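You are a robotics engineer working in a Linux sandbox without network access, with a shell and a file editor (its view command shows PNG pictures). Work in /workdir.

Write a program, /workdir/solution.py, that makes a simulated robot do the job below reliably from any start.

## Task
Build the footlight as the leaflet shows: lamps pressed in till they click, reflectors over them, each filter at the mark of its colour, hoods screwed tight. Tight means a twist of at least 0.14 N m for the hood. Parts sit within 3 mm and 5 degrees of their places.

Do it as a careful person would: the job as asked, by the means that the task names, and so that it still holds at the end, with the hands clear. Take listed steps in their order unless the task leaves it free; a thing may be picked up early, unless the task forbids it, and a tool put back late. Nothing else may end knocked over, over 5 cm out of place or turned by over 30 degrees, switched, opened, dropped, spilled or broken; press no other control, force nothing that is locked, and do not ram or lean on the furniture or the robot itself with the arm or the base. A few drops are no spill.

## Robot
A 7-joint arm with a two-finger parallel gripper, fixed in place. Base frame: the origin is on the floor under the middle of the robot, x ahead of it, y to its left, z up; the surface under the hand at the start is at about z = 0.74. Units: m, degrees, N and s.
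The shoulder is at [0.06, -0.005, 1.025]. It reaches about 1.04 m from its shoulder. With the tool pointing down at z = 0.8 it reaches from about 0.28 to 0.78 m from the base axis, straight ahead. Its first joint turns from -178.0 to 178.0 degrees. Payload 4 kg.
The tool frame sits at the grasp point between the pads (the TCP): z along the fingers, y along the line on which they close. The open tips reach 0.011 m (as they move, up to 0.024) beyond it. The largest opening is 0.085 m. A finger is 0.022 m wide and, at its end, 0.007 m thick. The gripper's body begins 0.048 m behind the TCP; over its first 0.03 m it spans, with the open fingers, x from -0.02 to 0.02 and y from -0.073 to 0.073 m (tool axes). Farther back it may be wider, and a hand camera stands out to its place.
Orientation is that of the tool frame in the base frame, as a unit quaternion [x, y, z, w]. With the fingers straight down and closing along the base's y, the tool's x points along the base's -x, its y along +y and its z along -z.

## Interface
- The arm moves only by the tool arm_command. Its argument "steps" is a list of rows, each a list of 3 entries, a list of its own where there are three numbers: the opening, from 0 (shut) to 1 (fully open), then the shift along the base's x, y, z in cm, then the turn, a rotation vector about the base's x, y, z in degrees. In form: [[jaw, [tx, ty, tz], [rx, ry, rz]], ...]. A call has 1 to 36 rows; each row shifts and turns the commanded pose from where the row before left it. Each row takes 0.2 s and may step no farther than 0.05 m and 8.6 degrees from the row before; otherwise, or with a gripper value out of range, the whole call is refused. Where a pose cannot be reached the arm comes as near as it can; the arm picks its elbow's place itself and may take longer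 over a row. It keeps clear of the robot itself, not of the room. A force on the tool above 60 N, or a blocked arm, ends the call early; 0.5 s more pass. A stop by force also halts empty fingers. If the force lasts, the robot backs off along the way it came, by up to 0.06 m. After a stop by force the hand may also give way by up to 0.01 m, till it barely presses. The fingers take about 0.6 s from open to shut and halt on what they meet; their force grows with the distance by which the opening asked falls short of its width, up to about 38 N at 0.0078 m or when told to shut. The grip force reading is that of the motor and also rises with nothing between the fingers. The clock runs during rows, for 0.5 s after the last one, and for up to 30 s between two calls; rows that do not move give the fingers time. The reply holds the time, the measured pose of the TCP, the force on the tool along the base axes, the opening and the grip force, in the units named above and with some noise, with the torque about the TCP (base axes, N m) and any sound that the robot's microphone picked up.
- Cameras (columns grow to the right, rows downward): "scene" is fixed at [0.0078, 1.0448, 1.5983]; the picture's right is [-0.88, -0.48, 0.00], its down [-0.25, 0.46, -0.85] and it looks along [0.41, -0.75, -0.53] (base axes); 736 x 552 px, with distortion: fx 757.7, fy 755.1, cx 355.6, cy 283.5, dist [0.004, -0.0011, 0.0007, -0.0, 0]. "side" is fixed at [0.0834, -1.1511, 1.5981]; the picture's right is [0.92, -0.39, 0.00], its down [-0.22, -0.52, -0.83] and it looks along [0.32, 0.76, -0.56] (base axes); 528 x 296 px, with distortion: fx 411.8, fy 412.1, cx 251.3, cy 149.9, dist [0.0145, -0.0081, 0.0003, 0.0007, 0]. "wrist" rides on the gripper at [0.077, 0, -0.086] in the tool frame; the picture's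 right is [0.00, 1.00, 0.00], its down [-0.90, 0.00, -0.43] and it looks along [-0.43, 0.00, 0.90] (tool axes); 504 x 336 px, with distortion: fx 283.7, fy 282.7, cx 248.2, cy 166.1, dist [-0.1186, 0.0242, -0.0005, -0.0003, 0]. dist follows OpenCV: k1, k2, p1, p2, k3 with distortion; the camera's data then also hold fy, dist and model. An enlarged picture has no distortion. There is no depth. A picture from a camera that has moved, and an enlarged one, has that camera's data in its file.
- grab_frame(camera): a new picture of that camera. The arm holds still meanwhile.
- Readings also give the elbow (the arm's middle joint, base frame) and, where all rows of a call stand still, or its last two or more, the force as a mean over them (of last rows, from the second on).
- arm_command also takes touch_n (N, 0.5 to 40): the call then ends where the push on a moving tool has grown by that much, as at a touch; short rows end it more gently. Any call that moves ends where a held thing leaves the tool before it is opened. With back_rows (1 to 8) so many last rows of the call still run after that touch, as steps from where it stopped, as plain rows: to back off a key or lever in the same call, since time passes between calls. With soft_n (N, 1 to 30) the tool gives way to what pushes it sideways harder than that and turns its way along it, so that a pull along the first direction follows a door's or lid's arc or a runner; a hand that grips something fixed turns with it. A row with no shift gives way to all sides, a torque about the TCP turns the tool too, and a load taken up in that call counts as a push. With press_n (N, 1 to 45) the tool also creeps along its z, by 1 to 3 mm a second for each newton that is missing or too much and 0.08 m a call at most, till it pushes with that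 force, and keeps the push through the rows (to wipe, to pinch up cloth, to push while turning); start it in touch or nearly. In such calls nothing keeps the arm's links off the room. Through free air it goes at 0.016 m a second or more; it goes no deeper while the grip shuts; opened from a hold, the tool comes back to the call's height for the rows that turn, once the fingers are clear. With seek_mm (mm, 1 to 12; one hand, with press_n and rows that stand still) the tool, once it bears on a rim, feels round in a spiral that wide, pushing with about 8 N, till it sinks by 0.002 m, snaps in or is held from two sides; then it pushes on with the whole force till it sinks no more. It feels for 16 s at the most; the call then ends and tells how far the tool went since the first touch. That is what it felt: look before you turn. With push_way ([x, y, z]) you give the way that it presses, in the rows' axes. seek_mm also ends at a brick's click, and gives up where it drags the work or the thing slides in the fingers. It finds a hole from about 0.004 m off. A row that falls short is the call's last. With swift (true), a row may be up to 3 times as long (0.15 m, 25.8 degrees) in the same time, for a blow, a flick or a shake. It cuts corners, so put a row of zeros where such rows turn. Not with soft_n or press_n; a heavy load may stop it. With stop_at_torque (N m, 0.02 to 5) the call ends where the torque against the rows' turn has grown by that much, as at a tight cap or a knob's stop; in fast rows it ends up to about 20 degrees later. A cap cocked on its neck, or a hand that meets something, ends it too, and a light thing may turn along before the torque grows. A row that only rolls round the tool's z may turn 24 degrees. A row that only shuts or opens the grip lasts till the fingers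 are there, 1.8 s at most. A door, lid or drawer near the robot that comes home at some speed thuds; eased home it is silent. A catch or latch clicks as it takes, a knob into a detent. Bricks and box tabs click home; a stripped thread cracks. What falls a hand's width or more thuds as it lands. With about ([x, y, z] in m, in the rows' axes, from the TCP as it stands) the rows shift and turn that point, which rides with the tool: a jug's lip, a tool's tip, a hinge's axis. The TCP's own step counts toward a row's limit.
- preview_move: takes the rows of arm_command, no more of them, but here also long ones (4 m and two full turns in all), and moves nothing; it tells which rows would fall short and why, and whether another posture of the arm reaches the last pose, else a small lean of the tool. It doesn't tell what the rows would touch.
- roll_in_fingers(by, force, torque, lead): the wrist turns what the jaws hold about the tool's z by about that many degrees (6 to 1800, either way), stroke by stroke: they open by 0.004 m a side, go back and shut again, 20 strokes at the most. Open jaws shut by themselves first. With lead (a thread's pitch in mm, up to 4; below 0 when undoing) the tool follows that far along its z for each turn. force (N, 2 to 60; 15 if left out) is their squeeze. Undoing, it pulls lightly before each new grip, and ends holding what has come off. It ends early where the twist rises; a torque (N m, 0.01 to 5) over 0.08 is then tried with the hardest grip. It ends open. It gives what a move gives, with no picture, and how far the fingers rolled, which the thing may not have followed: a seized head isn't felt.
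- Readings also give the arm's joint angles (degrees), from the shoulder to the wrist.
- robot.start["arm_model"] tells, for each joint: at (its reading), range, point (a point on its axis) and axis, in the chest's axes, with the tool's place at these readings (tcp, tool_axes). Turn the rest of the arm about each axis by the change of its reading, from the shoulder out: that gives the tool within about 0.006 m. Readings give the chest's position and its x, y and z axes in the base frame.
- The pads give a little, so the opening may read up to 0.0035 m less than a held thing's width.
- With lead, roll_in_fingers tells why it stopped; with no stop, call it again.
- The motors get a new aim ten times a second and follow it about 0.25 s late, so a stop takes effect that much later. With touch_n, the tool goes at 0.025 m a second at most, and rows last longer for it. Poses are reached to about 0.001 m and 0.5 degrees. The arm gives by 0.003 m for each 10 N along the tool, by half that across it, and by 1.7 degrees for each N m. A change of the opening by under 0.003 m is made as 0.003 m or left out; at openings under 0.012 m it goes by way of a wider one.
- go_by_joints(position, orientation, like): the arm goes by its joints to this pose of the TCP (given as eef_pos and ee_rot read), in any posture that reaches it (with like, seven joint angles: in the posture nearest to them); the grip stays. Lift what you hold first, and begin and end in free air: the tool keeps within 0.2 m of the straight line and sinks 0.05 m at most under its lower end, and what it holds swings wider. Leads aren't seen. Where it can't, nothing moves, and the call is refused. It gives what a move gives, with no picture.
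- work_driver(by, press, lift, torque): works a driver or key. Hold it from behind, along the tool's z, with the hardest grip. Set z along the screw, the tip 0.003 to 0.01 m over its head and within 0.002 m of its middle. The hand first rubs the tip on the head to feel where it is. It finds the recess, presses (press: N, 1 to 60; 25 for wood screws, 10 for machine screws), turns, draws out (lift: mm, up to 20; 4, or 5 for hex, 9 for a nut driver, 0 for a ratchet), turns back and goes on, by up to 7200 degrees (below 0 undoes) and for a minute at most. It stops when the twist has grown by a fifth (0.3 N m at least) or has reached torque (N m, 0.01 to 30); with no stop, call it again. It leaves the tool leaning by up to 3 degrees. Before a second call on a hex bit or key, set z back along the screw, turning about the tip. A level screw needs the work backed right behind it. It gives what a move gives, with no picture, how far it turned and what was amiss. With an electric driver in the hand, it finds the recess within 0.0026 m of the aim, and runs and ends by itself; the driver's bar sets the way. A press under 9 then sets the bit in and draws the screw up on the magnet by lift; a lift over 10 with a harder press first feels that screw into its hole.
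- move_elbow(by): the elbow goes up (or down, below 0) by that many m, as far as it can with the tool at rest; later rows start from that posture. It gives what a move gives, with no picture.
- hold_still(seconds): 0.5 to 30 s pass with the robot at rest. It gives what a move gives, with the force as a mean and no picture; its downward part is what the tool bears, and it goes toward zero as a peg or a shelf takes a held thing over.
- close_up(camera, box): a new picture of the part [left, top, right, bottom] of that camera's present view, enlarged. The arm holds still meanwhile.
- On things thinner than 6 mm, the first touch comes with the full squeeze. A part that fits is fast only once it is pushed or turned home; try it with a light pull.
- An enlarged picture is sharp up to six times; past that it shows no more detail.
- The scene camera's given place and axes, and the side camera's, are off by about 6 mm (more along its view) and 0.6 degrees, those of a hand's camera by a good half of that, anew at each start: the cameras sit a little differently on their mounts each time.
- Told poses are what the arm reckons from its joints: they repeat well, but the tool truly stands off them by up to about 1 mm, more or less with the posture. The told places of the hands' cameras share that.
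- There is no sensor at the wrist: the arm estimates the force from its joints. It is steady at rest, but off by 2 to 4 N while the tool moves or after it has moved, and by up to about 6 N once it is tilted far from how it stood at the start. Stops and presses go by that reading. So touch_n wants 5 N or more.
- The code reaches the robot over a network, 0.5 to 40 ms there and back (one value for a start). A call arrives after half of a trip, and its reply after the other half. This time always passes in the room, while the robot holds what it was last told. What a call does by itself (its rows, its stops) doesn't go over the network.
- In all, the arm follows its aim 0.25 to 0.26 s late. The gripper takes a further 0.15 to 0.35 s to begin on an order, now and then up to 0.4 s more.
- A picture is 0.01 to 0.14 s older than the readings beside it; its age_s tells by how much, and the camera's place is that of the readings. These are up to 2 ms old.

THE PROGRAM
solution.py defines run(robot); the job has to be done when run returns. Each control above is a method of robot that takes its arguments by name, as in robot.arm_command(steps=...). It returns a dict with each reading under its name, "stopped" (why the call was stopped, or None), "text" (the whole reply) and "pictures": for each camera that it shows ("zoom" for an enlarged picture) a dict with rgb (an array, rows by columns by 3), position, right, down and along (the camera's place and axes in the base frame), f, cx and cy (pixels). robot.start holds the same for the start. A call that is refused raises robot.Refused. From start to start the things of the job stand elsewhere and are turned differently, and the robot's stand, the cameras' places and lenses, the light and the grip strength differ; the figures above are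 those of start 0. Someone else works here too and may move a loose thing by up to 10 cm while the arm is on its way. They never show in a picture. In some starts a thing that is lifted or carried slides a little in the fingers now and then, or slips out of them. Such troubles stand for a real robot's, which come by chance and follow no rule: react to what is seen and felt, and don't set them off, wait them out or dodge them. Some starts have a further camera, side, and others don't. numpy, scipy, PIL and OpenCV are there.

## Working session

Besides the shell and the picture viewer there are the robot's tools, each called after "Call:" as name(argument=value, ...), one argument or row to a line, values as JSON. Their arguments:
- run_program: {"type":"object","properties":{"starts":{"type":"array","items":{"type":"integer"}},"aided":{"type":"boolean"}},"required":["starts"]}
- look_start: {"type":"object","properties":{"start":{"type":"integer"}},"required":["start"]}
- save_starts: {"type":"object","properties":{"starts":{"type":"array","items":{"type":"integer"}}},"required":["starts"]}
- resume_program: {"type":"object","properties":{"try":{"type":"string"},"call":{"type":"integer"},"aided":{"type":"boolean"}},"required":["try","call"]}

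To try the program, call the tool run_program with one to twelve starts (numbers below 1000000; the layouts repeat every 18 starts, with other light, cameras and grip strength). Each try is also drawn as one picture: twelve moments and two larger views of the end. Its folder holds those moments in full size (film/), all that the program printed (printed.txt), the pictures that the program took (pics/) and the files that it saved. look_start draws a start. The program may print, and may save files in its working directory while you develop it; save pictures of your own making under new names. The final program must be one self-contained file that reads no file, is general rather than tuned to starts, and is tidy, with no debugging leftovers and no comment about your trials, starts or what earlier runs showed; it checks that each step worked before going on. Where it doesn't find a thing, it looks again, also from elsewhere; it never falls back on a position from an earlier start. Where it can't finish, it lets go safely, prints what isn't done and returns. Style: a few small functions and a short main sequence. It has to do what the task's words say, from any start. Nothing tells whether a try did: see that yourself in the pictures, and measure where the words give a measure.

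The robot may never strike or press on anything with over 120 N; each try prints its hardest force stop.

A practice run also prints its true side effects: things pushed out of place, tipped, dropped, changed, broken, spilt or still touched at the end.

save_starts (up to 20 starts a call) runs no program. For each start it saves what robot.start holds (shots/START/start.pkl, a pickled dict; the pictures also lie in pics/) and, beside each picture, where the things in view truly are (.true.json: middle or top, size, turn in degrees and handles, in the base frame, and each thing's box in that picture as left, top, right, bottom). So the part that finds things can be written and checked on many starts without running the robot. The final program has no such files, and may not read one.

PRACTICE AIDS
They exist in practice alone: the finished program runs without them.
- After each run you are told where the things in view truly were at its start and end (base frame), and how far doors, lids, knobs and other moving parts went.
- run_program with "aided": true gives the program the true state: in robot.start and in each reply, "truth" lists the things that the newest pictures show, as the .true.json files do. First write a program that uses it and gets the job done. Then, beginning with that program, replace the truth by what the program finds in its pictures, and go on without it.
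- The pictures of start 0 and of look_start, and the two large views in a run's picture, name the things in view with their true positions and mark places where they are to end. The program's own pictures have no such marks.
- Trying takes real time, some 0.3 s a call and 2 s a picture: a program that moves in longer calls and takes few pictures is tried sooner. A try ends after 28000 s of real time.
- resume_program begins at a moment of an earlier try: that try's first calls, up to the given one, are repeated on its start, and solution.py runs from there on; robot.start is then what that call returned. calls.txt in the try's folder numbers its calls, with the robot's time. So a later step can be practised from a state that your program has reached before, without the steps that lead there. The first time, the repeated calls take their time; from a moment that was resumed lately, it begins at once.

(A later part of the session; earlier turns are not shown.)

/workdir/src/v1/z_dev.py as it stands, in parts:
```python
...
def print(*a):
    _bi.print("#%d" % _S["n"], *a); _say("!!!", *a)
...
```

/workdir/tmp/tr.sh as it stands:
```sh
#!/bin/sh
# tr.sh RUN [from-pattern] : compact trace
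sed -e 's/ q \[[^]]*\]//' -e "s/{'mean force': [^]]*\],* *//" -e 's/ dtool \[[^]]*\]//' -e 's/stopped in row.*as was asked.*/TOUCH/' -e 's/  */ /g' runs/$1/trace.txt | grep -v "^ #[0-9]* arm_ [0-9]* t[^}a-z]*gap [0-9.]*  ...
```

Call:
run_program(
  starts=[38,39,40,41,42,43,44,45],
)

```text
start 38: the program ran to its end; ended at 526 s after 442 calls; force stops 0; side effects: none; picture: runs/017_start38/film.png
truly, at the start (base frame, m): footlight housing middle [0.495, -0.167, 0.768], turned -59.0 degrees; reflector middle [0.565, 0.284, 0.76], turned 56.0 degrees; red filter middle [0.73, -0.124, 0.75], turned -148.0 degrees; reflector middle [0.671, 0.11, 0.76], turned -89.0 degrees; green filter middle [0.691, -0.288, 0.75], turned -85.0 degrees; reflector middle [0.707, 0.243, 0.76], turned -1.0 degrees; blue filter middle [0.743, 0.04, 0.75], turned 15.0 degrees; reflector middle [0.878, 0.102, 0.76], turned -23.0 degrees; yellow filter middle [0.73, -0.212, 0.75], turned -56.0 degrees; lamp middle [0.393, 0.095, 0.748], turned -9.0 degrees; hood middle [0.497, -0.406, 0.77], turned 76.0 degrees; lamp middle [0.528, 0.082, 0.748], turned -120.0 degrees; hood middle [0.491, -0.499, 0.77], turned 91.0 degrees; lamp middle [0.593, 0.111, 0.763], turned -92.0 degrees; hood middle [0.677, -0.408, 0.77], turned 28.0 degrees; lamp middle [0.592, 0.066, 0.763], turned -92.0 degrees
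truly, at the end (base frame, m): footlight housing middle [0.495, -0.167, 0.768], turned -59.0 degrees; reflector middle [0.562, -0.278, 0.807], turned 3.0 degrees; red filter middle [0.73, -0.124, 0.75], turned -148.0 degrees; reflector middle [0.675, 0.174, 0.762], turned 174.0 degrees; green filter middle [0.691, -0.288, 0.75], turned -85.0 degrees; reflector middle [0.517, -0.204, 0.807], turned -41.0 degrees; blue filter middle [0.743, 0.04, 0.75], turned 15.0 degrees; reflector middle [0.473, -0.129, 0.807], turned -90.0 degrees; yellow filter middle [0.73, -0.212, 0.75], turned -56.0 degrees; lamp middle [0.562, -0.278, 0.804], turned 3.0 degrees; hood middle [0.497, -0.406, 0.77], turned 76.0 degrees; lamp middle [0.518, -0.204, 0.804], turned -90.0 degrees; hood middle [0.491, -0.499, 0.77], turned 91.0 degrees; lamp middle [0.429, -0.056, 0.804], turned -107.0 degrees; hood middle [0.677, -0.408, 0.77], turned 28.0 degrees; lamp middle [0.473, -0.13, 0.804], turned -112.0 degrees
#253 Mishap: stopped in row 4: the held thing left the tool; the commanded pose is now the measured one
#330 Mishap: no reflector is to be seen
#358 Mishap: no reflector is to be seen
#386 Mishap: no reflector is to be seen
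#415 Mishap: no reflector is to be seen
#442 Mishap: no reflector is to be seen
#442 Not finished: too many mishaps
real 782 s, cpu 61 s

start 39: the program ran to its end; ended at 229 s after 185 calls; force stops 0; side effects: none; picture: runs/017_start39/film.png
truly, at the start (base frame, m): footlight housing middle [0.51, -0.12, 0.768], turned -87.0 degrees; reflector middle [0.673, 0.253, 0.76], turned -88.0 degrees; red filter middle [0.69, -0.079, 0.75], turned -160.0 degrees; reflector middle [0.631, 0.145, 0.76], turned 57.0 degrees; green filter middle [0.681, -0.259, 0.75], turned -156.0 degrees; reflector middle [0.778, 0.259, 0.76], turned 176.0 degrees; blue filter middle [0.654, -0.004, 0.75], turned 122.0 degrees; reflector middle [0.707, 0.115, 0.76], turned 73.0 degrees; yellow filter middle [0.641, -0.169, 0.75], turned 110.0 degrees; lamp middle [0.601, 0.234, 0.748], turned 137.0 degrees; hood middle [0.472, -0.382, 0.77], turned 136.0 degrees; lamp middle [0.531, 0.275, 0.763], turned -90.0 degrees; hood middle [0.53, -0.496, 0.77], turned 52.0 degrees; lamp middle [0.443, 0.216, 0.748], turned -129.0 degrees; hood middle [0.618, -0.403, 0.77], turned -65.0 degrees; lamp middle [0.433, 0.11, 0.748], turned -67.0 degrees
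truly, at the end (base frame, m): footlight housing middle [0.51, -0.12, 0.768], turned -87.0 degrees; reflector middle [0.673, 0.253, 0.76], turned -88.0 degrees; red filter middle [0.69, -0.079, 0.75], turned -160.0 degrees; reflector middle [0.631, 0.145, 0.76], turned 57.0 degrees; green filter middle [0.681, -0.259, 0.75], turned -156.0 degrees; reflector middle [0.778, 0.259, 0.76], turned 176.0 degrees; blue filter middle [0.654, -0.004, 0.75], turned 122.0 degrees; reflector middle [0.707, 0.115, 0.76], turned 73.0 degrees; yellow filter middle [0.641, -0.169, 0.75], turned 110.0 degrees; lamp middle [0.601, 0.234, 0.748], turned 137.0 degrees; hood middle [0.472, -0.382, 0.77], turned 136.0 degrees; lamp middle [0.531, 0.275, 0.763], turned -90.0 degrees; hood middle [0.53, -0.496, 0.77], turned 52.0 degrees; lamp middle [0.443, 0.216, 0.748], turned -129.0 degrees; hood middle [0.618, -0.403, 0.77], turned -65.0 degrees; lamp middle [0.342, 0.073, 0.748], turned 82.0 degrees
#58 Mishap: the lamp is not where it was
#91 Mishap: there is no room for the hand
#123 Mishap: there is no room for the hand
#154 Mishap: there is no room for the hand
#185 Mishap: there is no room for the hand
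#185 Not finished: too many mishaps
real 371 s, cpu 50 s

start 40: the program ran to its end; ended at 220 s after 178 calls; force stops 0; side effects: none; picture: runs/017_start40/film.png
truly, at the start (base frame, m): footlight housing middle [0.439, -0.279, 0.768], turned -2.0 degrees; reflector middle [0.6, 0.084, 0.76], turned 41.0 degrees; red filter middle [0.69, -0.26, 0.75], turned 134.0 degrees; reflector middle [0.589, -0.023, 0.76], turned -109.0 degrees; green filter middle [0.706, -0.501, 0.75], turned 173.0 degrees; reflector middle [0.735, 0.103, 0.76], turned -104.0 degrees; blue filter middle [0.699, -0.144, 0.75], turned -122.0 degrees; reflector middle [0.744, 0.002, 0.76], turned 14.0 degrees; yellow filter middle [0.669, -0.343, 0.75], turned -119.0 degrees; lamp middle [0.333, 0.026, 0.748], turned 33.0 degrees; hood middle [0.434, -0.399, 0.77], turned -173.0 degrees; lamp middle [0.438, -0.01, 0.748], turned -169.0 degrees; hood middle [0.478, -0.626, 0.77], turned 117.0 degrees; lamp middle [0.511, -0.004, 0.763], turned -91.0 degrees; hood middle [0.552, -0.517, 0.77], turned 64.0 degrees; lamp middle [0.437, -0.088, 0.748], turned 155.0 degrees
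truly, at the end (base frame, m): footlight housing middle [0.439, -0.279, 0.768], turned -2.0 degrees; reflector middle [0.6, 0.084, 0.76], turned 41.0 degrees; red filter middle [0.69, -0.26, 0.75], turned 134.0 degrees; reflector middle [0.589, -0.023, 0.76], turned -109.0 degrees; green filter middle [0.706, -0.501, 0.75], turned 173.0 degrees; reflector middle [0.735, 0.103, 0.76], turned -104.0 degrees; blue filter middle [0.699, -0.144, 0.75], turned -122.0 degrees; reflector middle [0.744, 0.002, 0.76], turned 14.0 degrees; yellow filter middle [0.669, -0.343, 0.75], turned -119.0 degrees; lamp middle [0.333, 0.026, 0.748], turned 33.0 degrees; hood middle [0.434, -0.399, 0.77], turned -173.0 degrees; lamp middle [0.438, -0.01, 0.748], turned -169.0 degrees; hood middle [0.478, -0.626, 0.77], turned 117.0 degrees; lamp middle [0.511, -0.004, 0.763], turned -91.0 degrees; hood middle [0.552, -0.517, 0.77], turned 64.0 degrees; lamp middle [0.437, -0.088, 0.748], turned 155.0 degrees
#53 Mishap: there is no room for the hand
#83 Mishap: there is no room for the hand
#113 Mishap: there is no room for the hand
#146 Mishap: there is no room for the hand
#178 Mishap: there is no room for the hand
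#178 Not finished: too many mishaps
real 381 s, cpu 50 s

start 41: the program ran to its end; ended at 990 s after 527 calls; force stops 0; side effects: none; picture: runs/017_start41/film.png
truly, at the start (base frame, m): footlight housing middle [0.42, -0.206, 0.768], turned -12.0 degrees; reflector middle [0.606, 0.166, 0.76], turned 30.0 degrees; red filter middle [0.698, -0.162, 0.75], turned -111.0 degrees; reflector middle [0.577, -0.037, 0.76], turned 112.0 degrees; green filter middle [0.701, -0.344, 0.75], turned -87.0 degrees; reflector middle [0.76, 0.218, 0.76], turned -145.0 degrees; blue filter middle [0.688, -0.084, 0.75], turned 151.0 degrees; reflector middle [0.669, 0.08, 0.76], turned 149.0 degrees; yellow filter middle [0.667, -0.269, 0.75], turned 116.0 degrees; lamp middle [0.567, 0.259, 0.748], turned 143.0 degrees; hood middle [0.496, -0.494, 0.77], turned -137.0 degrees; lamp middle [0.396, 0.16, 0.748], turned -142.0 degrees; hood middle [0.425, -0.597, 0.77], turned 72.0 degrees; lamp middle [0.609, 0.095, 0.748], turned 104.0 degrees; hood middle [0.547, -0.376, 0.77], turned -18.0 degrees; lamp middle [0.492, 0.005, 0.748], turned 162.0 degrees
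truly, at the end (base frame, m): footlight housing middle [0.42, -0.206, 0.768], turned -12.0 degrees; reflector middle [0.462, -0.215, 0.807], turned -10.0 degrees; red filter middle [0.293, -0.18, 0.831], turned 37.0 degrees; reflector middle [0.546, -0.232, 0.807], turned 93.0 degrees; green filter middle [0.378, -0.197, 0.831], turned -13.0 degrees; reflector middle [0.293, -0.18, 0.807], turned -58.0 degrees; blue filter middle [0.462, -0.215, 0.831], turned -106.0 degrees; reflector middle [0.378, -0.198, 0.807], turned 114.0 degrees; yellow filter middle [0.546, -0.232, 0.831], turned 114.0 degrees; lamp middle [0.293, -0.18, 0.804], turned -31.0 degrees; hood middle [0.462, -0.215, 0.81], turned -115.0 degrees; lamp middle [0.546, -0.232, 0.804], turned 6.0 degrees; hood middle [0.377, -0.198, 0.81], turned 175.0 degrees; lamp middle [0.377, -0.198, 0.804], turned -27.0 degrees; hood middle [0.546, -0.232, 0.81], turned -7.0 degrees; lamp middle [0.462, -0.215, 0.804], turned 50.0 degrees
real 1501 s, cpu 38 s

start 42: the program ran to its end; ended at 300 s after 230 calls; force stops 0; side effects: none; picture: runs/017_start42/film.png
truly, at the start (base frame, m): footlight housing middle [0.558, -0.202, 0.768], turned -96.0 degrees; reflector middle [0.707, 0.214, 0.76], turned -95.0 degrees; red filter middle [0.681, -0.179, 0.75], turned -91.0 degrees; reflector middle [0.648, 0.074, 0.76], turned -122.0 degrees; green filter middle [0.75, -0.351, 0.75], turned -146.0 degrees; reflector middle [0.79, 0.09, 0.76], turned 14.0 degrees; blue filter middle [0.73, -0.11, 0.75], turned 31.0 degrees; reflector middle [0.708, -0.003, 0.76], turned -21.0 degrees; yellow filter middle [0.716, -0.274, 0.75], turned -67.0 degrees; lamp middle [0.614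, 0.226, 0.748], turned -29.0 degrees; hood middle [0.417, -0.387, 0.77], turned 138.0 degrees; lamp middle [0.465, 0.161, 0.748], turned -119.0 degrees; hood middle [0.569, -0.469, 0.77], turned -170.0 degrees; lamp middle [0.447, 0.006, 0.748], turned 119.0 degrees; hood middle [0.693, -0.483, 0.77], turned 67.0 degrees; lamp middle [0.516, 0.039, 0.748], turned 121.0 degrees
truly, at the end (base frame, m): footlight housing middle [0.558, -0.202, 0.768], turned -96.0 degrees; reflector middle [0.707, 0.214, 0.76], turned -95.0 degrees; red filter middle [0.681, -0.179, 0.75], turned -91.0 degrees; reflector middle [0.648, 0.074, 0.76], turned -122.0 degrees; green filter middle [0.75, -0.351, 0.75], turned -146.0 degrees; reflector middle [0.79, 0.09, 0.76], turned 14.0 degrees; blue filter middle [0.73, -0.11, 0.75], turned 31.0 degrees; reflector middle [0.708, -0.003, 0.76], turned -21.0 degrees; yellow filter middle [0.716, -0.274, 0.75], turned -67.0 degrees; lamp middle [0.614, 0.226, 0.748], turned -29.0 degrees; hood middle [0.417, -0.387, 0.77], turned 138.0 degrees; lamp middle [0.465, 0.161, 0.748], turned -119.0 degrees; hood middle [0.569, -0.469, 0.77], turned -170.0 degrees; lamp middle [0.527, -0.359, 0.789], turned 69.0 degrees; hood middle [0.693, -0.483, 0.77], turned 67.0 degrees; lamp middle [0.516, 0.039, 0.748], turned 121.0 degrees
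#91 not seated
#97 Mishap: the lamp is not in its socket
#130 Mishap: the lamp is not in its socket
#162 Mishap: the lamp is not in its socket
#197 Mishap: the lamp is not in its socket
#229 Mishap: the lamp is not in its socket
#229 Not finished: too many mishaps
real 456 s, cpu 45 s

start 43: the program ran to its end; ended at 940 s after 523 calls; force stops 0; side effects: none; picture: runs/017_start43/film.png
truly, at the start (base frame, m): footlight housing middle [0.518, -0.078, 0.768], turned -97.0 degrees; reflector middle [0.647, 0.306, 0.76], turned 28.0 degrees; red filter middle [0.643, -0.056, 0.75], turned -113.0 degrees; reflector middle [0.645, 0.143, 0.76], turned 173.0 degrees; green filter middle [0.65, -0.209, 0.75], turned 3.0 degrees; reflector middle [0.731, 0.3, 0.76], turned -115.0 degrees; blue filter middle [0.718, -0.011, 0.75], turned 138.0 degrees; reflector middle [0.741, 0.208, 0.76], turned 117.0 degrees; yellow filter middle [0.718, -0.086, 0.75], turned 162.0 degrees; lamp middle [0.545, 0.259, 0.748], turned -93.0 degrees; hood middle [0.501, -0.351, 0.77], turned 116.0 degrees; lamp middle [0.607, 0.22, 0.748], turned -142.0 degrees; hood middle [0.344, -0.361, 0.77], turned 110.0 degrees; lamp middle [0.398, 0.147, 0.763], turned -85.0 degrees; hood middle [0.677, -0.329, 0.77], turned -59.0 degrees; lamp middle [0.506, 0.19, 0.748], turned 135.0 degrees
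truly, at the end (base frame, m): footlight housing middle [0.518, -0.078, 0.768], turned -97.0 degrees; reflector middle [0.513, -0.121, 0.807], turned -11.0 degrees; red filter middle [0.534, 0.051, 0.831], turned -102.0 degrees; reflector middle [0.503, -0.206, 0.807], turned 139.0 degrees; green filter middle [0.524, -0.035, 0.831], turned 18.0 degrees; reflector middle [0.534, 0.05, 0.807], turned -131.0 degrees; blue filter middle [0.513, -0.121, 0.831], turned 78.0 degrees; reflector middle [0.524, -0.035, 0.807], turned 99.0 degrees; yellow filter middle [0.503, -0.206, 0.831], turned 71.0 degrees; lamp middle [0.523, -0.036, 0.804], turned 41.0 degrees; hood middle [0.513, -0.121, 0.81], turned 108.0 degrees; lamp middle [0.534, 0.05, 0.804], turned -40.0 degrees; hood middle [0.503, -0.206, 0.81], turned 120.0 degrees; lamp middle [0.503, -0.206, 0.804], turned -126.0 degrees; hood middle [0.523, -0.036, 0.81], turned -81.0 degrees; lamp middle [0.513, -0.121, 0.804], turned 30.0 degrees
#302 Mishap: the filter is not where it was
real 1416 s, cpu 41 s

start 44: the program ran to its end; ended at 1024 s after 623 calls; force stops 0; side effects: none; picture: runs/017_start44/film.png
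truly, at the start (base frame, m): footlight housing middle [0.504, -0.21, 0.768], turned 71.0 degrees; reflector middle [0.59, 0.121, 0.76], turned 47.0 degrees; red filter middle [0.659, -0.157, 0.75], turned -3.0 degrees; reflector middle [0.625, 0.029, 0.76], turned 25.0 degrees; green filter middle [0.726, -0.315, 0.75], turned -85.0 degrees; reflector middle [0.646, 0.206, 0.76], turned 84.0 degrees; blue filter middle [0.689, -0.057, 0.75], turned 91.0 degrees; reflector middle [0.72, 0.115, 0.76], turned 114.0 degrees; yellow filter middle [0.661, -0.275, 0.75], turned -97.0 degrees; lamp middle [0.471, 0.262, 0.748], turned -23.0 degrees; hood middle [0.364, -0.493, 0.77], turned -78.0 degrees; lamp middle [0.515, 0.13, 0.763], turned -93.0 degrees; hood middle [0.478, -0.495, 0.77], turned -124.0 degrees; lamp middle [0.304, 0.028, 0.748], turned 51.0 degrees; hood middle [0.613, -0.468, 0.77], turned -58.0 degrees; lamp middle [0.349, 0.03, 0.748], turned -64.0 degrees
truly, at the end (base frame, m): footlight housing middle [0.504, -0.21, 0.768], turned 71.0 degrees; reflector middle [0.547, -0.088, 0.807], turned 26.0 degrees; red filter middle [0.464, -0.332, 0.832], turned -10.0 degrees; reflector middle [0.519, -0.169, 0.807], turned 4.0 degrees; green filter middle [0.49, -0.251, 0.831], turned -59.0 degrees; reflector middle [0.491, -0.251, 0.807], turned 44.0 degrees; blue filter middle [0.519, -0.169, 0.831], turned 46.0 degrees; reflector middle [0.464, -0.332, 0.807], turned 69.0 degrees; yellow filter middle [0.547, -0.088, 0.831], turned -84.0 degrees; lamp middle [0.491, -0.251, 0.804], turned -87.0 degrees; hood middle [0.546, -0.088, 0.81], turned -9.0 degrees; lamp middle [0.463, -0.332, 0.804], turned -142.0 degrees; hood middle [0.518,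 -0.169, 0.81], turned -139.0 degrees; lamp middle [0.546, -0.088, 0.804], turned -114.0 degrees; hood middle [0.636, -0.439, 0.768], turned -97.0 degrees; lamp middle [0.518, -0.169, 0.804], turned -77.0 degrees
#453 Mishap: stopped in row 5: the held thing left the tool; the commanded pose is now the measured one
#514 Mishap: no hood is to be seen
#542 Mishap: no hood is to be seen
#568 Mishap: no hood is to be seen
#595 Mishap: no hood is to be seen
#623 Mishap: no hood is to be seen
#623 Not finished: too many mishaps
real 1355 s, cpu 67 s

start 45: the program ran to its end; ended at 1164 s after 793 calls; force stops 0; side effects: none; picture: runs/017_start45/film.png
truly, at the start (base frame, m): footlight housing middle [0.543, -0.213, 0.768], turned -92.0 degrees; reflector middle [0.664, 0.287, 0.76], turned 118.0 degrees; red filter middle [0.694, -0.115, 0.75], turned -87.0 degrees; reflector middle [0.654, 0.101, 0.76], turned -149.0 degrees; green filter middle [0.659, -0.306, 0.75], turned -111.0 degrees; reflector middle [0.758, 0.191, 0.76], turned -17.0 degrees; blue filter middle [0.658, -0.019, 0.75], turned 108.0 degrees; reflector middle [0.794, 0.098, 0.76], turned 35.0 degrees; yellow filter middle [0.696, -0.195, 0.75], turned -139.0 degrees; lamp middle [0.649, 0.046, 0.748], turned 177.0 degrees; hood middle [0.391, -0.391, 0.77], turned -99.0 degrees; lamp middle [0.469, 0.043, 0.748], turned -44.0 degrees; hood middle [0.403, -0.502, 0.77], turned 150.0 degrees; lamp middle [0.58, 0.06, 0.748], turned 148.0 degrees; hood middle [0.697, -0.458, 0.77], turned -76.0 degrees; lamp middle [0.444, -0.034, 0.748], turned 6.0 degrees
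truly, at the end (base frame, m): footlight housing middle [0.543, -0.213, 0.768], turned -92.0 degrees; reflector middle [0.543, -0.256, 0.807], turned 70.0 degrees; red filter middle [0.547, -0.084, 0.831], turned -87.0 degrees; reflector middle [0.54, -0.342, 0.807], turned 170.0 degrees; green filter middle [0.545, -0.17, 0.831], turned -103.0 degrees; reflector middle [0.545, -0.17, 0.807], turned -48.0 degrees; blue filter middle [0.542, -0.256, 0.831], turned 84.0 degrees; reflector middle [0.547, -0.085, 0.807], turned 48.0 degrees; yellow filter middle [0.54, -0.342, 0.831], turned -142.0 degrees; lamp middle [0.547, -0.084, 0.804], turned -77.0 degrees; hood middle [0.346, -0.406, 0.768], turned -77.0 degrees; lamp middle [0.542, -0.256, 0.804], turned -110.0 degrees; hood middle [0.54, -0.342, 0.81], turned 169.0 degrees; lamp middle [0.545, -0.17, 0.804], turned -124.0 degrees; hood middle [0.742, -0.25, 0.768], turned -110.0 degrees; lamp middle [0.54, -0.342, 0.804], turned 48.0 degrees
#220 Mishap: the lamp is not where it was
#252 Mishap: there is no room for the hand
#282 Mishap: there is no room for the hand
#488 not seated
#581 Mishap: stopped in row 5: the held thing left the tool; the commanded pose is now the measured one
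#677 Mishap: stopped in row 4: the held thing left the tool; the commanded pose is now the measured one
#711 Mishap: no hood is to be seen
#739 Mishap: no hood is to be seen
#765 Mishap: no hood is to be seen
#793 Mishap: no hood is to be seen
#793 Not finished: too many mishaps
real 1448 s, cpu 95 s
```

```bash
cd /workdir; for r in 38 44 45; do echo "## $r"; grep -n -B7 -A2 "Mishap: stopped in row" runs/017_start$r/trace.txt | sed -e 's/  */ /g' -e "s/{'mean force': [^]]*\],* *//" -e 's/ dtool.*//' -e 's/the commanded pose is now the measured one//' | grep -v "recover\|look_round\|!!!" | cut -c1-190; done; echo; for r in 38 41 42 43 44 45; do echo "## $r"; grep "check_held" runs/017_start$r/trace.txt | sed -e 's/  */ /g' -e 's/.*check_held \(.\)[a-z]* \([0-9.]*\) .*dtool/\1 \2/' | tr '\n' ';'; echo; done
```

```text
## 38
266- #247 arm_ 1 t308 [671.8 110.1 815.2] F [-0.3 -0.9 -0.1] gap 58.1 q [11, 54, 2, 63, -2, 62, 1] 
267- fit[54] fetch/pick/confirm reflector 0.82 [670.6 110.3 740. ] d [-1.4 0.3 0. ]
268- #249 arm_ 1 t308 [670.7 110.1 815.3] F [ 0.2 -1. -0.3] gap 58.1 q [11, 54, 2, 63, -2, 62, 1] 
269- #250 arm_ 8 {'touch_n': 6} t311 [671.4 110.5 776.7] F [-1.7 -0.9 0.7] gap 58.1 q [11, 57, 2, 64, -2, 57, 1] 
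270- fit[55] fetch/pick/confirm reflector 0.85 [670.9 110.5 740. ] d [0.3 0.2 0. ]
271- #252 arm_ 1 t312 [671.5 110.3 776.4] F [-2.2 0.8 -0.8] gap 43.6 q [11, 57, 2, 64, -2, 58, 0] }
272- #253 arm_ 4 t314 [671.3 110.4 911.5] F [-0.3 0.8 -0.2] gap 15.6 q [11, 48, 2, 55, -2, 75, 0] stopped in row 4: the held thing left the tool;  {'stopped in row 4': 'the held thing left t
275-== put_aside
## 44
493- #448 arm_ 8 {'touch_n': 6} t726 [ 611.6 -468. 798.5] F [ 1. 0.5 -0.5] gap 70.0 q [-36, 59, 10, 57, -13, 49, 10] 
494- fit[100] fetch/pick/confirm hood 0.84 [ 613.1 -469. 740. ] d [-0. 0.2 0. ]
495- #450 arm_ 1 t729 [ 611.5 -468.1 798.9] F [ 0.9 0.2 -0.3] gap 56.0 q [-36, 59, 10, 57, -13, 49, 10] }
496- #451 arm_ 4 t730 [ 611.6 -468.2 920. ] F [ 1.6 -0.6 -1.7] gap 56.0 q [-36, 52, 11, 48, -11, 64, 8] 
497-== put_on socket green [ 490.9 -251.5 786.5]
498- chose psi -45 tilt 15 stretch 0.46
499- #453 arm_ 13 t732 [ 522.8 -387.6 920.5] F [ 2.1 -0.9 -0.8] gap 13.6 q [-32, 36, 12, 81, -10, 49, 8] stopped in row 5: the held thing left the tool;  {'heard': 'thud', 'stopped in row 5'
502-== put_aside
## 45
612- #576 arm_ 9 {'touch_n': 6} t738 [ 389.6 -390.6 796.3] F [ 0.1 0.1 -1.5] gap 70.1 q [-41, 43, 14, 92, -14, 45, 17] 
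613- fit[139] fetch/pick/confirm hood 0.88 [ 390.2 -390.7 740. ] d [ 0.4 -0.3 0. ]
614- #578 arm_ 1 t740 [ 389.6 -390.6 796.4] F [ 0.1 0.1 -1.6] gap 55.6 q [-40, 43, 14, 92, -14, 45, 17] }
615- #579 arm_ 4 t742 [ 390.4 -390. 920.8] F [ 0.5 -1.2 -0.4] gap 55.6 q [-38, 34, 18, 84, -11, 63, 14] 
616-== put_on socket yellow [ 539.7 -342.3 786.5]
617- chose psi 0 tilt 0 stretch 0.60
618- #581 arm_ 7 t743 [ 465.4 -341.7 920.6] F [-2.3 -0.1 -1.7] gap 0.0 q [-30, 35, 16, 80, -10, 64, 11] stopped in row 5: the held thing left the tool;  {'heard': 'thud', 'stopped in row 5':
--
711- #671 arm_ 3 t1027 [ 692.9 -456. 836.5] F [ 0.2 -1.2 0.9] gap 70.1 q [-35, 56, 3, 62, -7, 31, 8] 
712- fit[164] fetch/pick/confirm hood 0.93 [ 696.9 -458.5 740. ] d [ 0.9 -0.5 0. ]
713- #673 arm_ 1 t1028 [ 694. -456.5 836.9] F [-0.1 -0.3 0.9] gap 70.1 q [-35, 56, 3, 62, -7, 31, 8] 
714- #674 arm_ 8 {'touch_n': 6} t1030 [ 694.3 -456.6 798.7] F [ 1.8 -0.9 0.3] gap 70.1 q [-35, 59, 2, 63, -8, 27, 8] 
715- fit[165] fetch/pick/confirm hood 0.93 [ 696.8 -458.5 740. ] d [-0.1 -0. 0. ]
716- #676 arm_ 1 t1031 [ 694. -456.7 799.4] F [ 1.7 -0.9 0.4] gap 55.9 q [-35, 59, 2, 63, -8, 27, 8] }
717- #677 arm_ 4 t1033 [ 694.5 -456.3 921.3] F [ 0.4 -0.1 0.8] gap 38.9 q [-34, 51, 4, 56, -7, 42, 7] stopped in row 4: the held thing left the tool;  {'stopped in row 4': 'the held thing le
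720-== put_aside

## 38
l 0.64 [ 0.5 0.4 -0.5] turn 0.5;l 0.55 [-0.1 0.4 -0.1] turn 0.6;l 0.56 [-0.6 0.3 0.7] turn 1.5;l 0.50 [-3. 0.2 4.8] turn 5.5;r 0.72 [ 0.5 -0.1 0.2] turn 2.1;r 0.84 [0.1 0. 0.2] turn 0.7;r 0.96 [-0.5 -0.1 0.3] turn 0.5;
## 41
l 0.67 [ 0.1 0.2 -0.4] turn 1.0;l 0.59 [ 0.2 0. -1.2] turn 0.4;l 0.57 [-0.1 -0.1 -0.2] turn 0.8;l 0.55 [-1.2 0. 0.1] turn 0.2;r 0.78 [ 0.4 -0. -0.2] turn 1.0;r 0.79 [ 1.2 -0.1 -0.2] turn 1.0;r 0.81 [ 0.5 -0. -0.7] turn 0.8;r 0.79 [ 0.9 0.3 -0.9] turn 1.1;f 0.64 [ 1.4 0. -1.4] turn 1.5;f 0.65 [ 0.1 -0.1 -0.4] turn 0.7;f 0.59 [-0.5 0.4 0.2] turn 0.6;f 0.59 [-1.2 0.1 0.9] turn 0.1;h 0.81 [ 1.2 -0.1 -0.9] turn 0.9;h 0.83 [ 1.3 -0.2 -1.3] turn 0.8;h 0.79 [ 0.9 0.1 -0.6] turn 0.7;h 0.92 [ 1.7 0. -0. ] turn 0.8;
## 42
l 0.53 [-5. 0.5 6.2] turn 3.5;
## 43
l 0.54 [-1.6 -0.5 2. ] turn 3.0;l 0.55 [0.3 0.2 0.3] turn 1.2;l 0.56 [ 0.2 -0.3 -0. ] turn 0.2;l 0.48 [ 0.2 -0.4 0.2] turn 1.0;r 0.79 [ 0.7 -0.2 -0.9] turn 0.7;r 0.81 [ 0.5 -0.2 -0.7] turn 0.9;r 0.79 [-0.3 -0.2 -0.2] turn 1.2;r 0.75 [ 0.1 -0.2 -0.2] turn 0.6;f 0.83 [-0.2 0.1 -0.2] turn 1.4;f 0.79 [-0.3 -0.4 -0.2] turn 0.9;f 0.68 [-0.1 0.1 -0.1] turn 0.1;f 0.70 [ 0. 0. -0.] turn 0.5;h 0.90 [ 0.8 -0.3 -0.3] turn 0.7;h 0.92 [ 0.7 -0.1 -0.4] turn 0.6;h 0.87 [ 0.2 -0.4 -0.6] turn 0.8;h 0.87 [ 0.9 -0.3 0.4] turn 0.9;
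## 44
l 0.57 [-0.3 -0. 0.1] turn 2.3;l 0.56 [ 0. 0.5 -0.1] turn 1.1;l 0.52 [ 0.3 0.2 -0.1] turn 0.6;l 0.57 [-3.1 0.1 4.2] turn 5.7;r 0.82 [ 0.7 0.1 -0.3] turn 0.9;r 0.79 [ 0.5 -0.1 -0.8] turn 0.9;r 0.80 [ 0.2 0.2 11. ] turn 0.8;r 0.81 [ 0.2 -0. -0.9] turn 0.6;f 0.69 [-0. 0.7 -0.2] turn 0.4;f 0.66 [-0.2 0.3 2.5] turn 1.1;f 0.90 [ 0.8 0.3 -0.6] turn 2.1;f 0.70 [ 0.6 0.1 -0.7] turn 0.7;h 0.87 [ 0.2 0.2 -0.8] turn 0.9;h 0.89 [ 1.3 -0.1 3. ] turn 0.8;h 0.95 [0.9 0.6 0. ] turn 1.7;
## 45
l 0.52 [0.8 0. 0.7] turn 3.4;l 0.52 [-2.2 -0.1 4.4] turn 3.7;l 0.58 [ 2.1 0.5 -2.3] turn 5.2;l 0.53 [ 0.4 0.1 -0.6] turn 1.6;r 0.77 [0.3 0.7 0. ] turn 0.7;r 0.80 [-0.7 0.4 0.8] turn 0.7;r 0.81 [-0.1 0.5 0.4] turn 0.6;r 0.83 [-0.3 0.5 -0.2] turn 0.6;f 0.65 [0. 0. 2.9] turn 0.1;f 0.64 [ 0.5 0.4 -0.6] turn 0.7;f 0.62 [-0.2 0.5 -0.3] turn 0.7;f 0.61 [ 0.6 0.5 -0.5] turn 0.9;h 0.89 [0.2 0.4 0.1] turn 0.4;h 0.88 [ 0.2 0.4 -0.1] turn 0.4;
```

```bash
cd /workdir; python3 - <<'E'
import sys; sys.path.insert(0,'tmp')
import cv2,glob
ims=[]
for r in (38,42,44,45):
    fs=sorted(glob.glob(f'runs/017_start{r}/film/*')); 
    if r==38: print(fs)
E
ls runs/017_start38/pics | head -5; ls runs/017_start38/pics | wc -l; du -sh runs; df -h /workdir | tail -1
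```

```text
['runs/017_start38/film/00_0s.png', 'runs/017_start38/film/01_27s.png', 'runs/017_start38/film/02_59s.png', 'runs/017_start38/film/03_83s.png', 'runs/017_start38/film/04_107s.png', 'runs/017_start38/film/05_132s.png', 'runs/017_start38/film/06_181s.png', 'runs/017_start38/film/07_225s.png', 'runs/017_start38/film/08_281s.png', 'runs/017_start38/film/09_352s.png', 'runs/017_start38/film/10_439s.png', 'runs/017_start38/film/11_526s.png']
000_scene.json
000_scene.png
000_side.json
000_side.png
000_wrist.json
258
774M	runs
/dev/vda        252G  2.2G   79G   3% /
```

View /workdir/runs/017_start45/film.png

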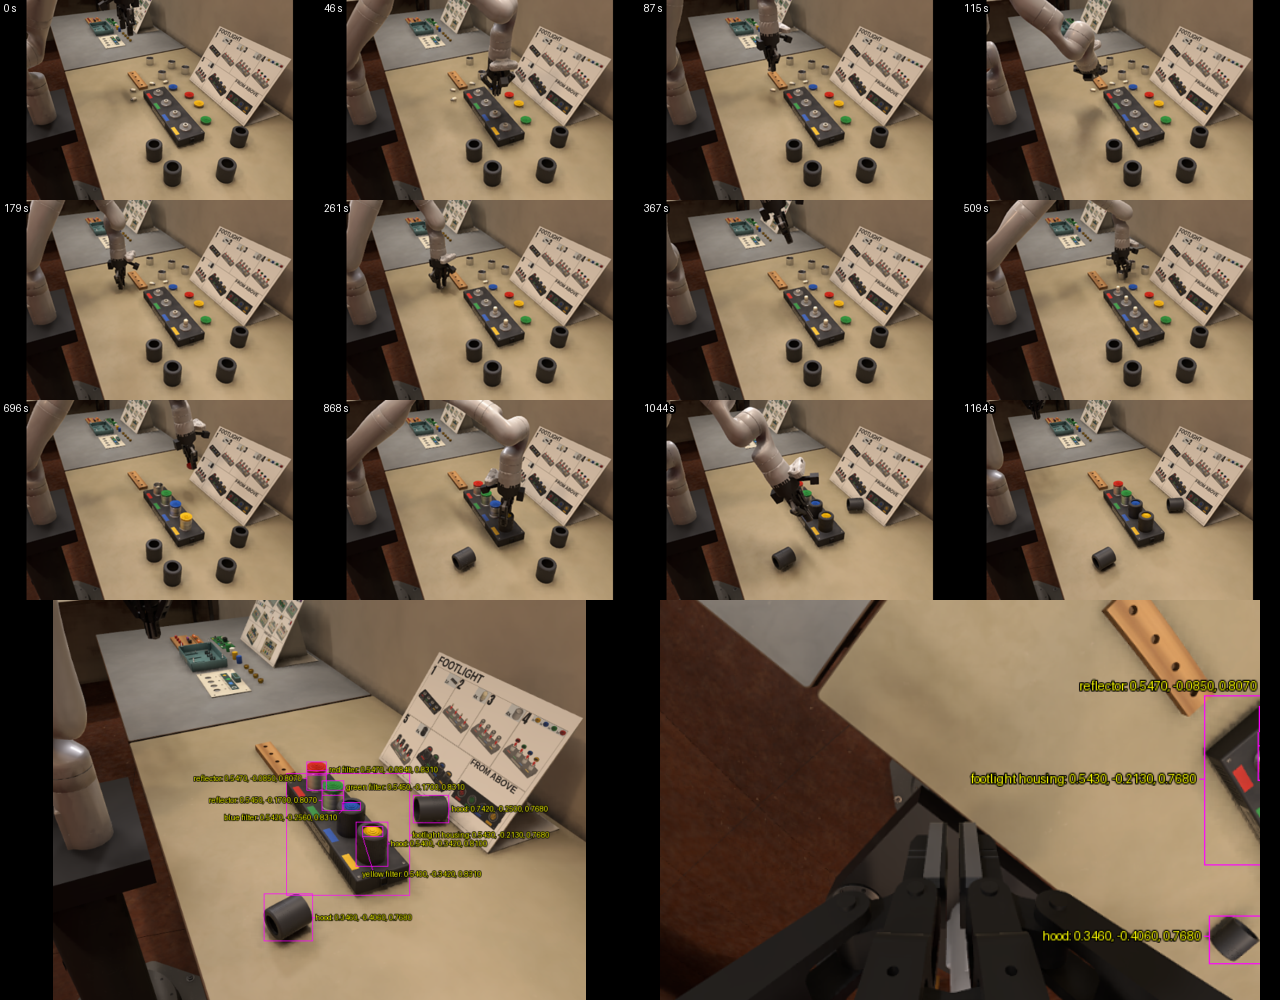

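```bash
cd /workdir
for r in 39 40; do echo "## $r"; tmp/tr.sh 017_start$r 200| grep -v "fit.*find_housing\|^== \(look_round\|recover\)\|go_b\|mount" | sed 's/parts.*reflector[^ ]* *[-0-9 ]*\]/parts../' | head -14; done; echo "## 42"; grep -A60 "== fetch lamp" runs/017_start42/trace.txt | sed -e 's/  */ /g' -e 's/ q \[[^]]*\]//' | cut -c1-210 | awk '/put_on socket/{p=1} p{print} /Mishap/{exit}'; echo "## 45";  tmp/tr.sh 017_start45 200| grep -B6 "no room" | head -16 | sed 's/parts.*reflector[^ ]* *[-0-9 ]*\]/parts../'
```

```text
## 39
== find_housing
 parts.. r
== fetch lamp yellow
== inspect lamp [419. 110. 748.]
 chose psi 0 tilt 0 stretch 0.44
 fit[21] fetch/inspect lamp 0.51 [427.9 123.2 748. ] d [-0.2 -0.6 0. ] turn 113.0
== pick lamp [427.9 123.2 748. ]
 chose psi -81 tilt 0 stretch 0.40
 fit[22] fetch/pick/confirm lamp 0.05 [433.7 121.6 748. ] d [ 5. -1.9 0. ] turn 3.0
!!! Mishap: the lamp is not where it was
 parts.. r
== fetch lamp yellow
== inspect lamp [325. 76. 748.]
 chose psi 0 tilt 0 stretch 0.35
## 40
== find_housing
 parts.. reflector[744
== fetch lamp yellow
== inspect lamp [317. 28. 748.]
 chose psi 0 tilt 0 stretch 0.33
 fit[21] fetch/inspect lamp 0.58 [320.5 18.4 748. ] d [ 1.1 -1.6 0. ] turn 147.6
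== pick lamp [320.5 18.4 748. ]
!!! Mishap: there is no room for the hand
 parts..
== fetch lamp yellow
== inspect lamp [319. 30. 748.]
 chose psi 0 tilt 0 stretch 0.34
 fit[34] fetch/inspect lamp 0.57 [320.5 18.3 748. ] d [-0.8 -3.6 0. ] turn 147.3
== pick lamp [320.5 18.3 748. ]
## 42
== put_on socket yellow [ 544.8 -330.4 786.5]
 chose psi -88 tilt -45 stretch 0.64
 #67 arm_ 19 t95 [ 535.8 -346.1 920. ] F [-0.1 1. 0.8] gap 15.9 
 #68 arm_ 2 t96 [ 536.1 -345.9 849.2] F [-3.8 -1.4 1.3] gap 15.9 
 fit[24] put_on/check_held lamp 0.53 [ 548.7 -324.4 820.1] d [ 3.7 7. -0.8] dtool [-5. 0.5 6.2] turn 3.5
 fit[25] put_on socket 0.79 [ 544.2 -330.6 786.7] d [-0.6 -0.2 0.2] dtool [ 0.2 0.4 -0.5] turn 0.0
 #71 arm_ 2 t97 [ 531.7 -352.9 827.8] F [-1.6 1. 3. ] gap 15.9 
 #72 arm_ 3 {'touch_n': 6} t98 [ 531.6 -352.9 823.1] F [-2. 0.3 3. ] gap 15.9 stopped in row 3: the force on the tool changed by as much as was asked; the commanded pose now lies on the row's line, as far along
 #73 arm_ 6 {'press_n': 9, 'seek_mm': 5} t108 [ 526.8 -356.8 813.1] F [-1. 0. 0.8] gap 15.9 stopped in row 6: it sank and bears again, or is held from two sides; the commanded pose is now the measured one {'mea
 #74 arm_ 1 t109 [ 526.8 -356.8 813. ] F [-0.8 0.2 0.1] gap 29.7 {'mean force': [-0.81, 0.2, 0.24]}
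 #75 arm_ 2 t110 [ 526.7 -357.2 858.1] F [-2.7 2.9 0.8] gap 29.7 
 fit[26] put_on/seated lamp 0.22 [ 543.7 -328.7 794.3] d [-0.5 0. 4. ] dtool [-2.9 0.4 -2.8] turn 7.0
== straighten lamp [ 544.8 -330.4 790.2] socket yellow [ 544.8 -330.4 786.5]
 chose psi 0 tilt 0 stretch 0.60
 #78 arm_ 2 t111 [ 527. -357.1 920.2] F [-0.2 0.6 1.8] gap 29.7 
 #79 arm_ 19 t116 [ 545.1 -330.5 920.5] F [-1.3 0.7 1.6] gap 29.7 
 #80 arm_ 2 t117 [ 545. -330.7 871.7] F [-1.9 0.5 2.3] gap 29.7 
 #81 arm_ 10 {'touch_n': 6} t119 [ 545.1 -330.2 825.3] F [-0.8 1.2 1.4] gap 29.7 
 #82 arm_ 1 t120 [ 545.3 -330.3 826.5] F [0.1 0.1 1.3] gap 13.5 {'mean force': [-0.03, 0.37, 1.37]}
 #83 arm_ 1 t121 [ 545.3 -330.3 826.5] F [0.1 0.1 1.3] gap 29.7 {'mean force': [0.13, 0.13, 1.33]}
 #84 arm_ 3 t122 [ 545. -330.3 920.6] F [ 0.1 -0.8 1.3] gap 29.7 
 #85 arm_ 15 t126 [ 545.1 -330.8 919.7] F [-1.5 0. 2.9] gap 29.7 
 #86 arm_ 2 t127 [ 545.1 -330.4 872. ] F [-1.5 1.3 1.6] gap 29.7 
 #87 arm_ 10 {'touch_n': 6} t130 [ 544.9 -330.5 826.3] F [-0.5 1.1 3.5] gap 29.7 
 #88 arm_ 1 t131 [ 544.9 -330.3 826.7] F [-1.7 -0.4 2.3] gap 13.5 {'mean force': [-1.35, -0.14, 2.41]}
 #89 arm_ 1 t132 [ 544.9 -330.4 826.7] F [-1.6 -0.3 2.4] gap 29.7 {'mean force': [-1.63, -0.33, 2.33]}
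 #90 arm_ 2 t133 [ 544.6 -330.3 870.9] F [-1.5 1. -0.7] gap 29.7 
 fit[27] put_on/seated lamp 0.29 [ 544.8 -329.2 785.8] d [-0.2 -0.6 -4.5] dtool [ 0.6 -0.2 4.5] turn 6.7
!!! not seated
== press_home socket yellow [ 544.8 -330.4 786.5]
 chose psi 0 tilt 0 stretch 0.60
 #93 arm_ 1 t134 [ 544.9 -330.2 871.4] F [-1.1 1.2 0.4] gap 0.0 {'mean force': [-1.15, 1.22, 0.45]}
 #94 arm_ 2 t135 [ 544.6 -330.5 919.7] F [-2.2 -0.8 0.1] gap 0.0 
 #95 arm_ 15 t138 [ 544.9 -330.7 920.3] F [-1.1 0.8 -1.8] gap 0.0 
 #96 arm_ 2 t139 [ 545. -330.9 855.1] F [-1.5 0.1 2.8] gap 0.0 
 #97 arm_ 3 {'touch_n': 6} t141 [ 545.1 -330.1 840.1] F [-1.5 0.3 2. ] gap 0.0 
!!! Mishap: the lamp is not in its socket
## 45
 parts.. reflector[758 190
== fetch lamp red
== inspect lamp [631. 46. 748.]
 chose psi 0 tilt 0 stretch 0.61
 fit[61] fetch/inspect lamp 0.57 [664. 44.4 748. ] d [ 3. -0.9 0. ] turn 2.6
== pick lamp [664. 44.4 748. ]
!!! Mishap: there is no room for the hand
--
 parts..
== fetch lamp red
== inspect lamp [631. 46. 748.]
 chose psi 0 tilt 0 stretch 0.61
 fit[74] fetch/inspect lamp 0.60 [663.8 44.5 748. ] d [ 2.8 -0.8 0. ] turn 2.7
== pick lamp [663.8 44.5 748. ]
!!! Mishap: there is no room for the hand
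```

```bash
cd /workdir; for r in 38 41 43 44 45; do echo "## $r"; grep "press_n': [1-4][0-9]" runs/017_start$r/trace.txt | sed -e "s/.*press_n': \([0-9]*\).*\] F \(\[[^]]*\]\).*\(snap\).*/\1\2snap;/" -e "s/.*press_n': \([0-9]*\).*\] F \(\[[^]]*\]\).*/\1/" -e 's/  */ /g' | tr '\n' ' '; echo; grep "seek_mm" runs/017_start$r/trace.txt | wc -l;  grep "seated" runs/017_start$r/trace.txt | sed -e 's/  */ /g' -e 's/.*\(put_on\|screw\)\/seated \(.\)[a-z]* \([0-9.]*\) .* d \(\[[^]]*\]\).*turn/\2 \3\4/' | tr '\n' ';'; echo; done
```

```text
## 38
15[-2.4 1. 14.2]snap; 15 25[-3.5 0.7 24.7]snap; 15[-3.8 0.8 15.4]snap; 15 25[-1.9 0.6 27. ]snap; 
1
l 0.52[0.5 0.4 0.3] 1.6;l 0.54[ 0.3 -0.1 0.5] 1.4;l 0.65[ 0.8 -0.3 -0.4] 3.5;l 0.59[ 0.1 0.2 -0.6] 0.9;r 0.95[ 0.8 -0.6 0.8] 0.7;r 0.97[-0.1 -0.5 0.6] 0.5;r 0.98[ 0.8 0.2 -0.3] 2.0;
## 41
15 25[-4.8 3.5 26.9]snap; 15 25[-4.1 1. 27.4]snap; 15[-3.9 1.7 16.3]snap; 15[-3.7 1.3 15.2]snap; 
1
l 0.51[-0.2 -0.6 0.2] 1.0;l 0.56[-0.2 -0.3 0.4] 1.3;l 0.52[-0.2 0.3 0.5] 1.4;l 0.51[-0.3 -0.1 0.6] 2.4;r 0.92[0.5 0.3 1.2] 0.6;r 0.92[-0.1 0.1 1. ] 0.5;r 0.91[ 0.4 -0.1 0.6] 0.7;r 0.87[-0.1 0.5 1. ] 0.4;f 0.79[-0.8 0.5 -0.3] 2.1;f 0.78[-0.2 -0.2 -0.7] 0.9;f 0.84[ 0.8 0.5 -0.4] 2.6;f 0.67[-0.7 1. 0.3] 2.5;h 0.79[ 0.6 -0.4 0.6] 0.9;h 0.87[-0.4 -0.2 0.3] 0.5;h 0.80[ 1. -0.5 0.9] 1.0;h 0.85[-0.4 -0.1 0.2] 0.5;h 0.72[0.4 0.5 0.4] 0.9;h 0.86[-0.7 -0. -0.1] 0.5;h 0.97[-0.4 -0.1 0. ] 0.2;h 0.83[-0.7 -0.5 -0.4] 0.5;
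## 43
15 25[-1.4 3.1 26. ]snap; 15[-1.4 -0.3 14.7]snap; 15[-0.8 -1. 15.2]snap; 15 25[-3.8 -1.6 26.4]snap; 
0
l 0.67[ 0.7 -0.3 0.2] 2.4;l 0.49[ 0.3 0.5 -0.3] 0.4;l 0.51[0.2 0.2 0.4] 1.4;l 0.56[ 0. -0.5 0.1] 1.4;r 0.91[-0.1 0.5 0.3] 0.4;r 0.93[ 0.7 -0. 0.9] 0.7;r 0.97[0.8 0.3 0.8] 0.5;r 0.97[ 1.4 -0.7 0.9] 0.4;f 0.86[0.8 0.2 1.3] 2.1;f 0.87[0.8 0.7 0.7] 1.9;f 0.82[ 0. -0.1 -1.9] 2.2;f 0.85[-0.3 0.8 -1.6] 1.8;h 0.90[ 0.5 -0.3 0.2] 0.7;h 0.81[-0. -0.5 0.4] 0.6;h 0.90[ 0.2 -0.1 -0.1] 0.6;h 0.77[-0.3 -0.3 0.9] 0.7;h 0.85[ 1.3 -0.4 0.5] 0.8;h 0.80[-0.5 0. 0.2] 0.7;h 0.94[ 0.1 -0.3 0. ] 0.6;h 0.83[-0.4 -0.1 0.2] 0.6;
## 44
15[ 0.1 1. 14.6]snap; 15 25[-0.8 1.3 26. ]snap; 15 25[-2.9 0.6 25.7]snap; 15[ 0.2 0.1 14.4]snap; 
1
l 0.50[ 0.4 -0.2 1. ] 1.0;l 0.51[-0.4 -0.7 0.4] 0.9;l 0.50[-0.2 -0.7 0.9] 1.4;l 0.56[-0.2 0.4 -0.1] 1.1;r 0.92[-0.1 0.1 0.9] 0.7;r 0.91[0.4 0.3 0.9] 0.7;r 0.94[ 0.8 -0.4 1.1] 0.7;r 0.95[ 0.5 -1. 1.2] 0.6;f 0.80[ 1.4 -0.1 0.9] 3.0;f 0.86[ 0.6 -0.2 0.8] 3.6;f 0.93[ 0.4 -0.5 1.1] 3.5;f 0.77[ 0.7 -0.2 1.5] 1.9;h 0.87[ 0.3 -0. 0.5] 0.8;h 0.84[ 0.1 -0.1 0.5] 0.5;h 0.86[ 0. -0.4 0.8] 0.7;h 0.84[-0.4 -0. 0.2] 0.4;h 0.97[0.5 0.2 0.5] 0.8;h 0.82[-0.3 0.3 0.2] 0.4;
## 45
15[-0.3 0.8 15.7]snap; 15 25[-2.4 2.4 25.9]snap; 15[-0.8 0.3 15.6]snap; 15 25[-0.2 -0.6 25.2]snap; 
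3
l 0.50[0.2 0.7 0.1] 1.7;l 0.50[-0.2 -0.4 0. ] 1.8;l 0.53[-0.4 -0.4 0.2] 0.5;l 0.51[ 0.6 -1. 0.4] 2.3;r 0.92[0.5 0.1 0.7] 0.2;r 0.94[0.9 0. 0.6] 0.3;r 0.97[ 0.8 -0.2 0.9] 0.2;r 0.97[ 0.8 -0. 0.9] 0.2;f 0.81[-1.2 0.3 -1.9] 6.1;f 0.77[ 0.2 1.3 -2.5] 2.2;!!! not seated;f 0.78[0.4 0.1 0.2] 0.3;f 0.78[ 1.6 -0.5 0.3] 1.3;f 0.83[-0.3 -0.1 -1.4] 4.6;f 0.80[-0.3 -0.2 -0.8] 1.5;h 0.87[-0. -0.1 0. ] 0.6;h 0.81[-0.7 0.3 -0.3] 0.6;h 0.78[ 0.2 -0.4 -0.2] 0.4;h 0.78[-0.5 0.3 0. ] 0.6;
```

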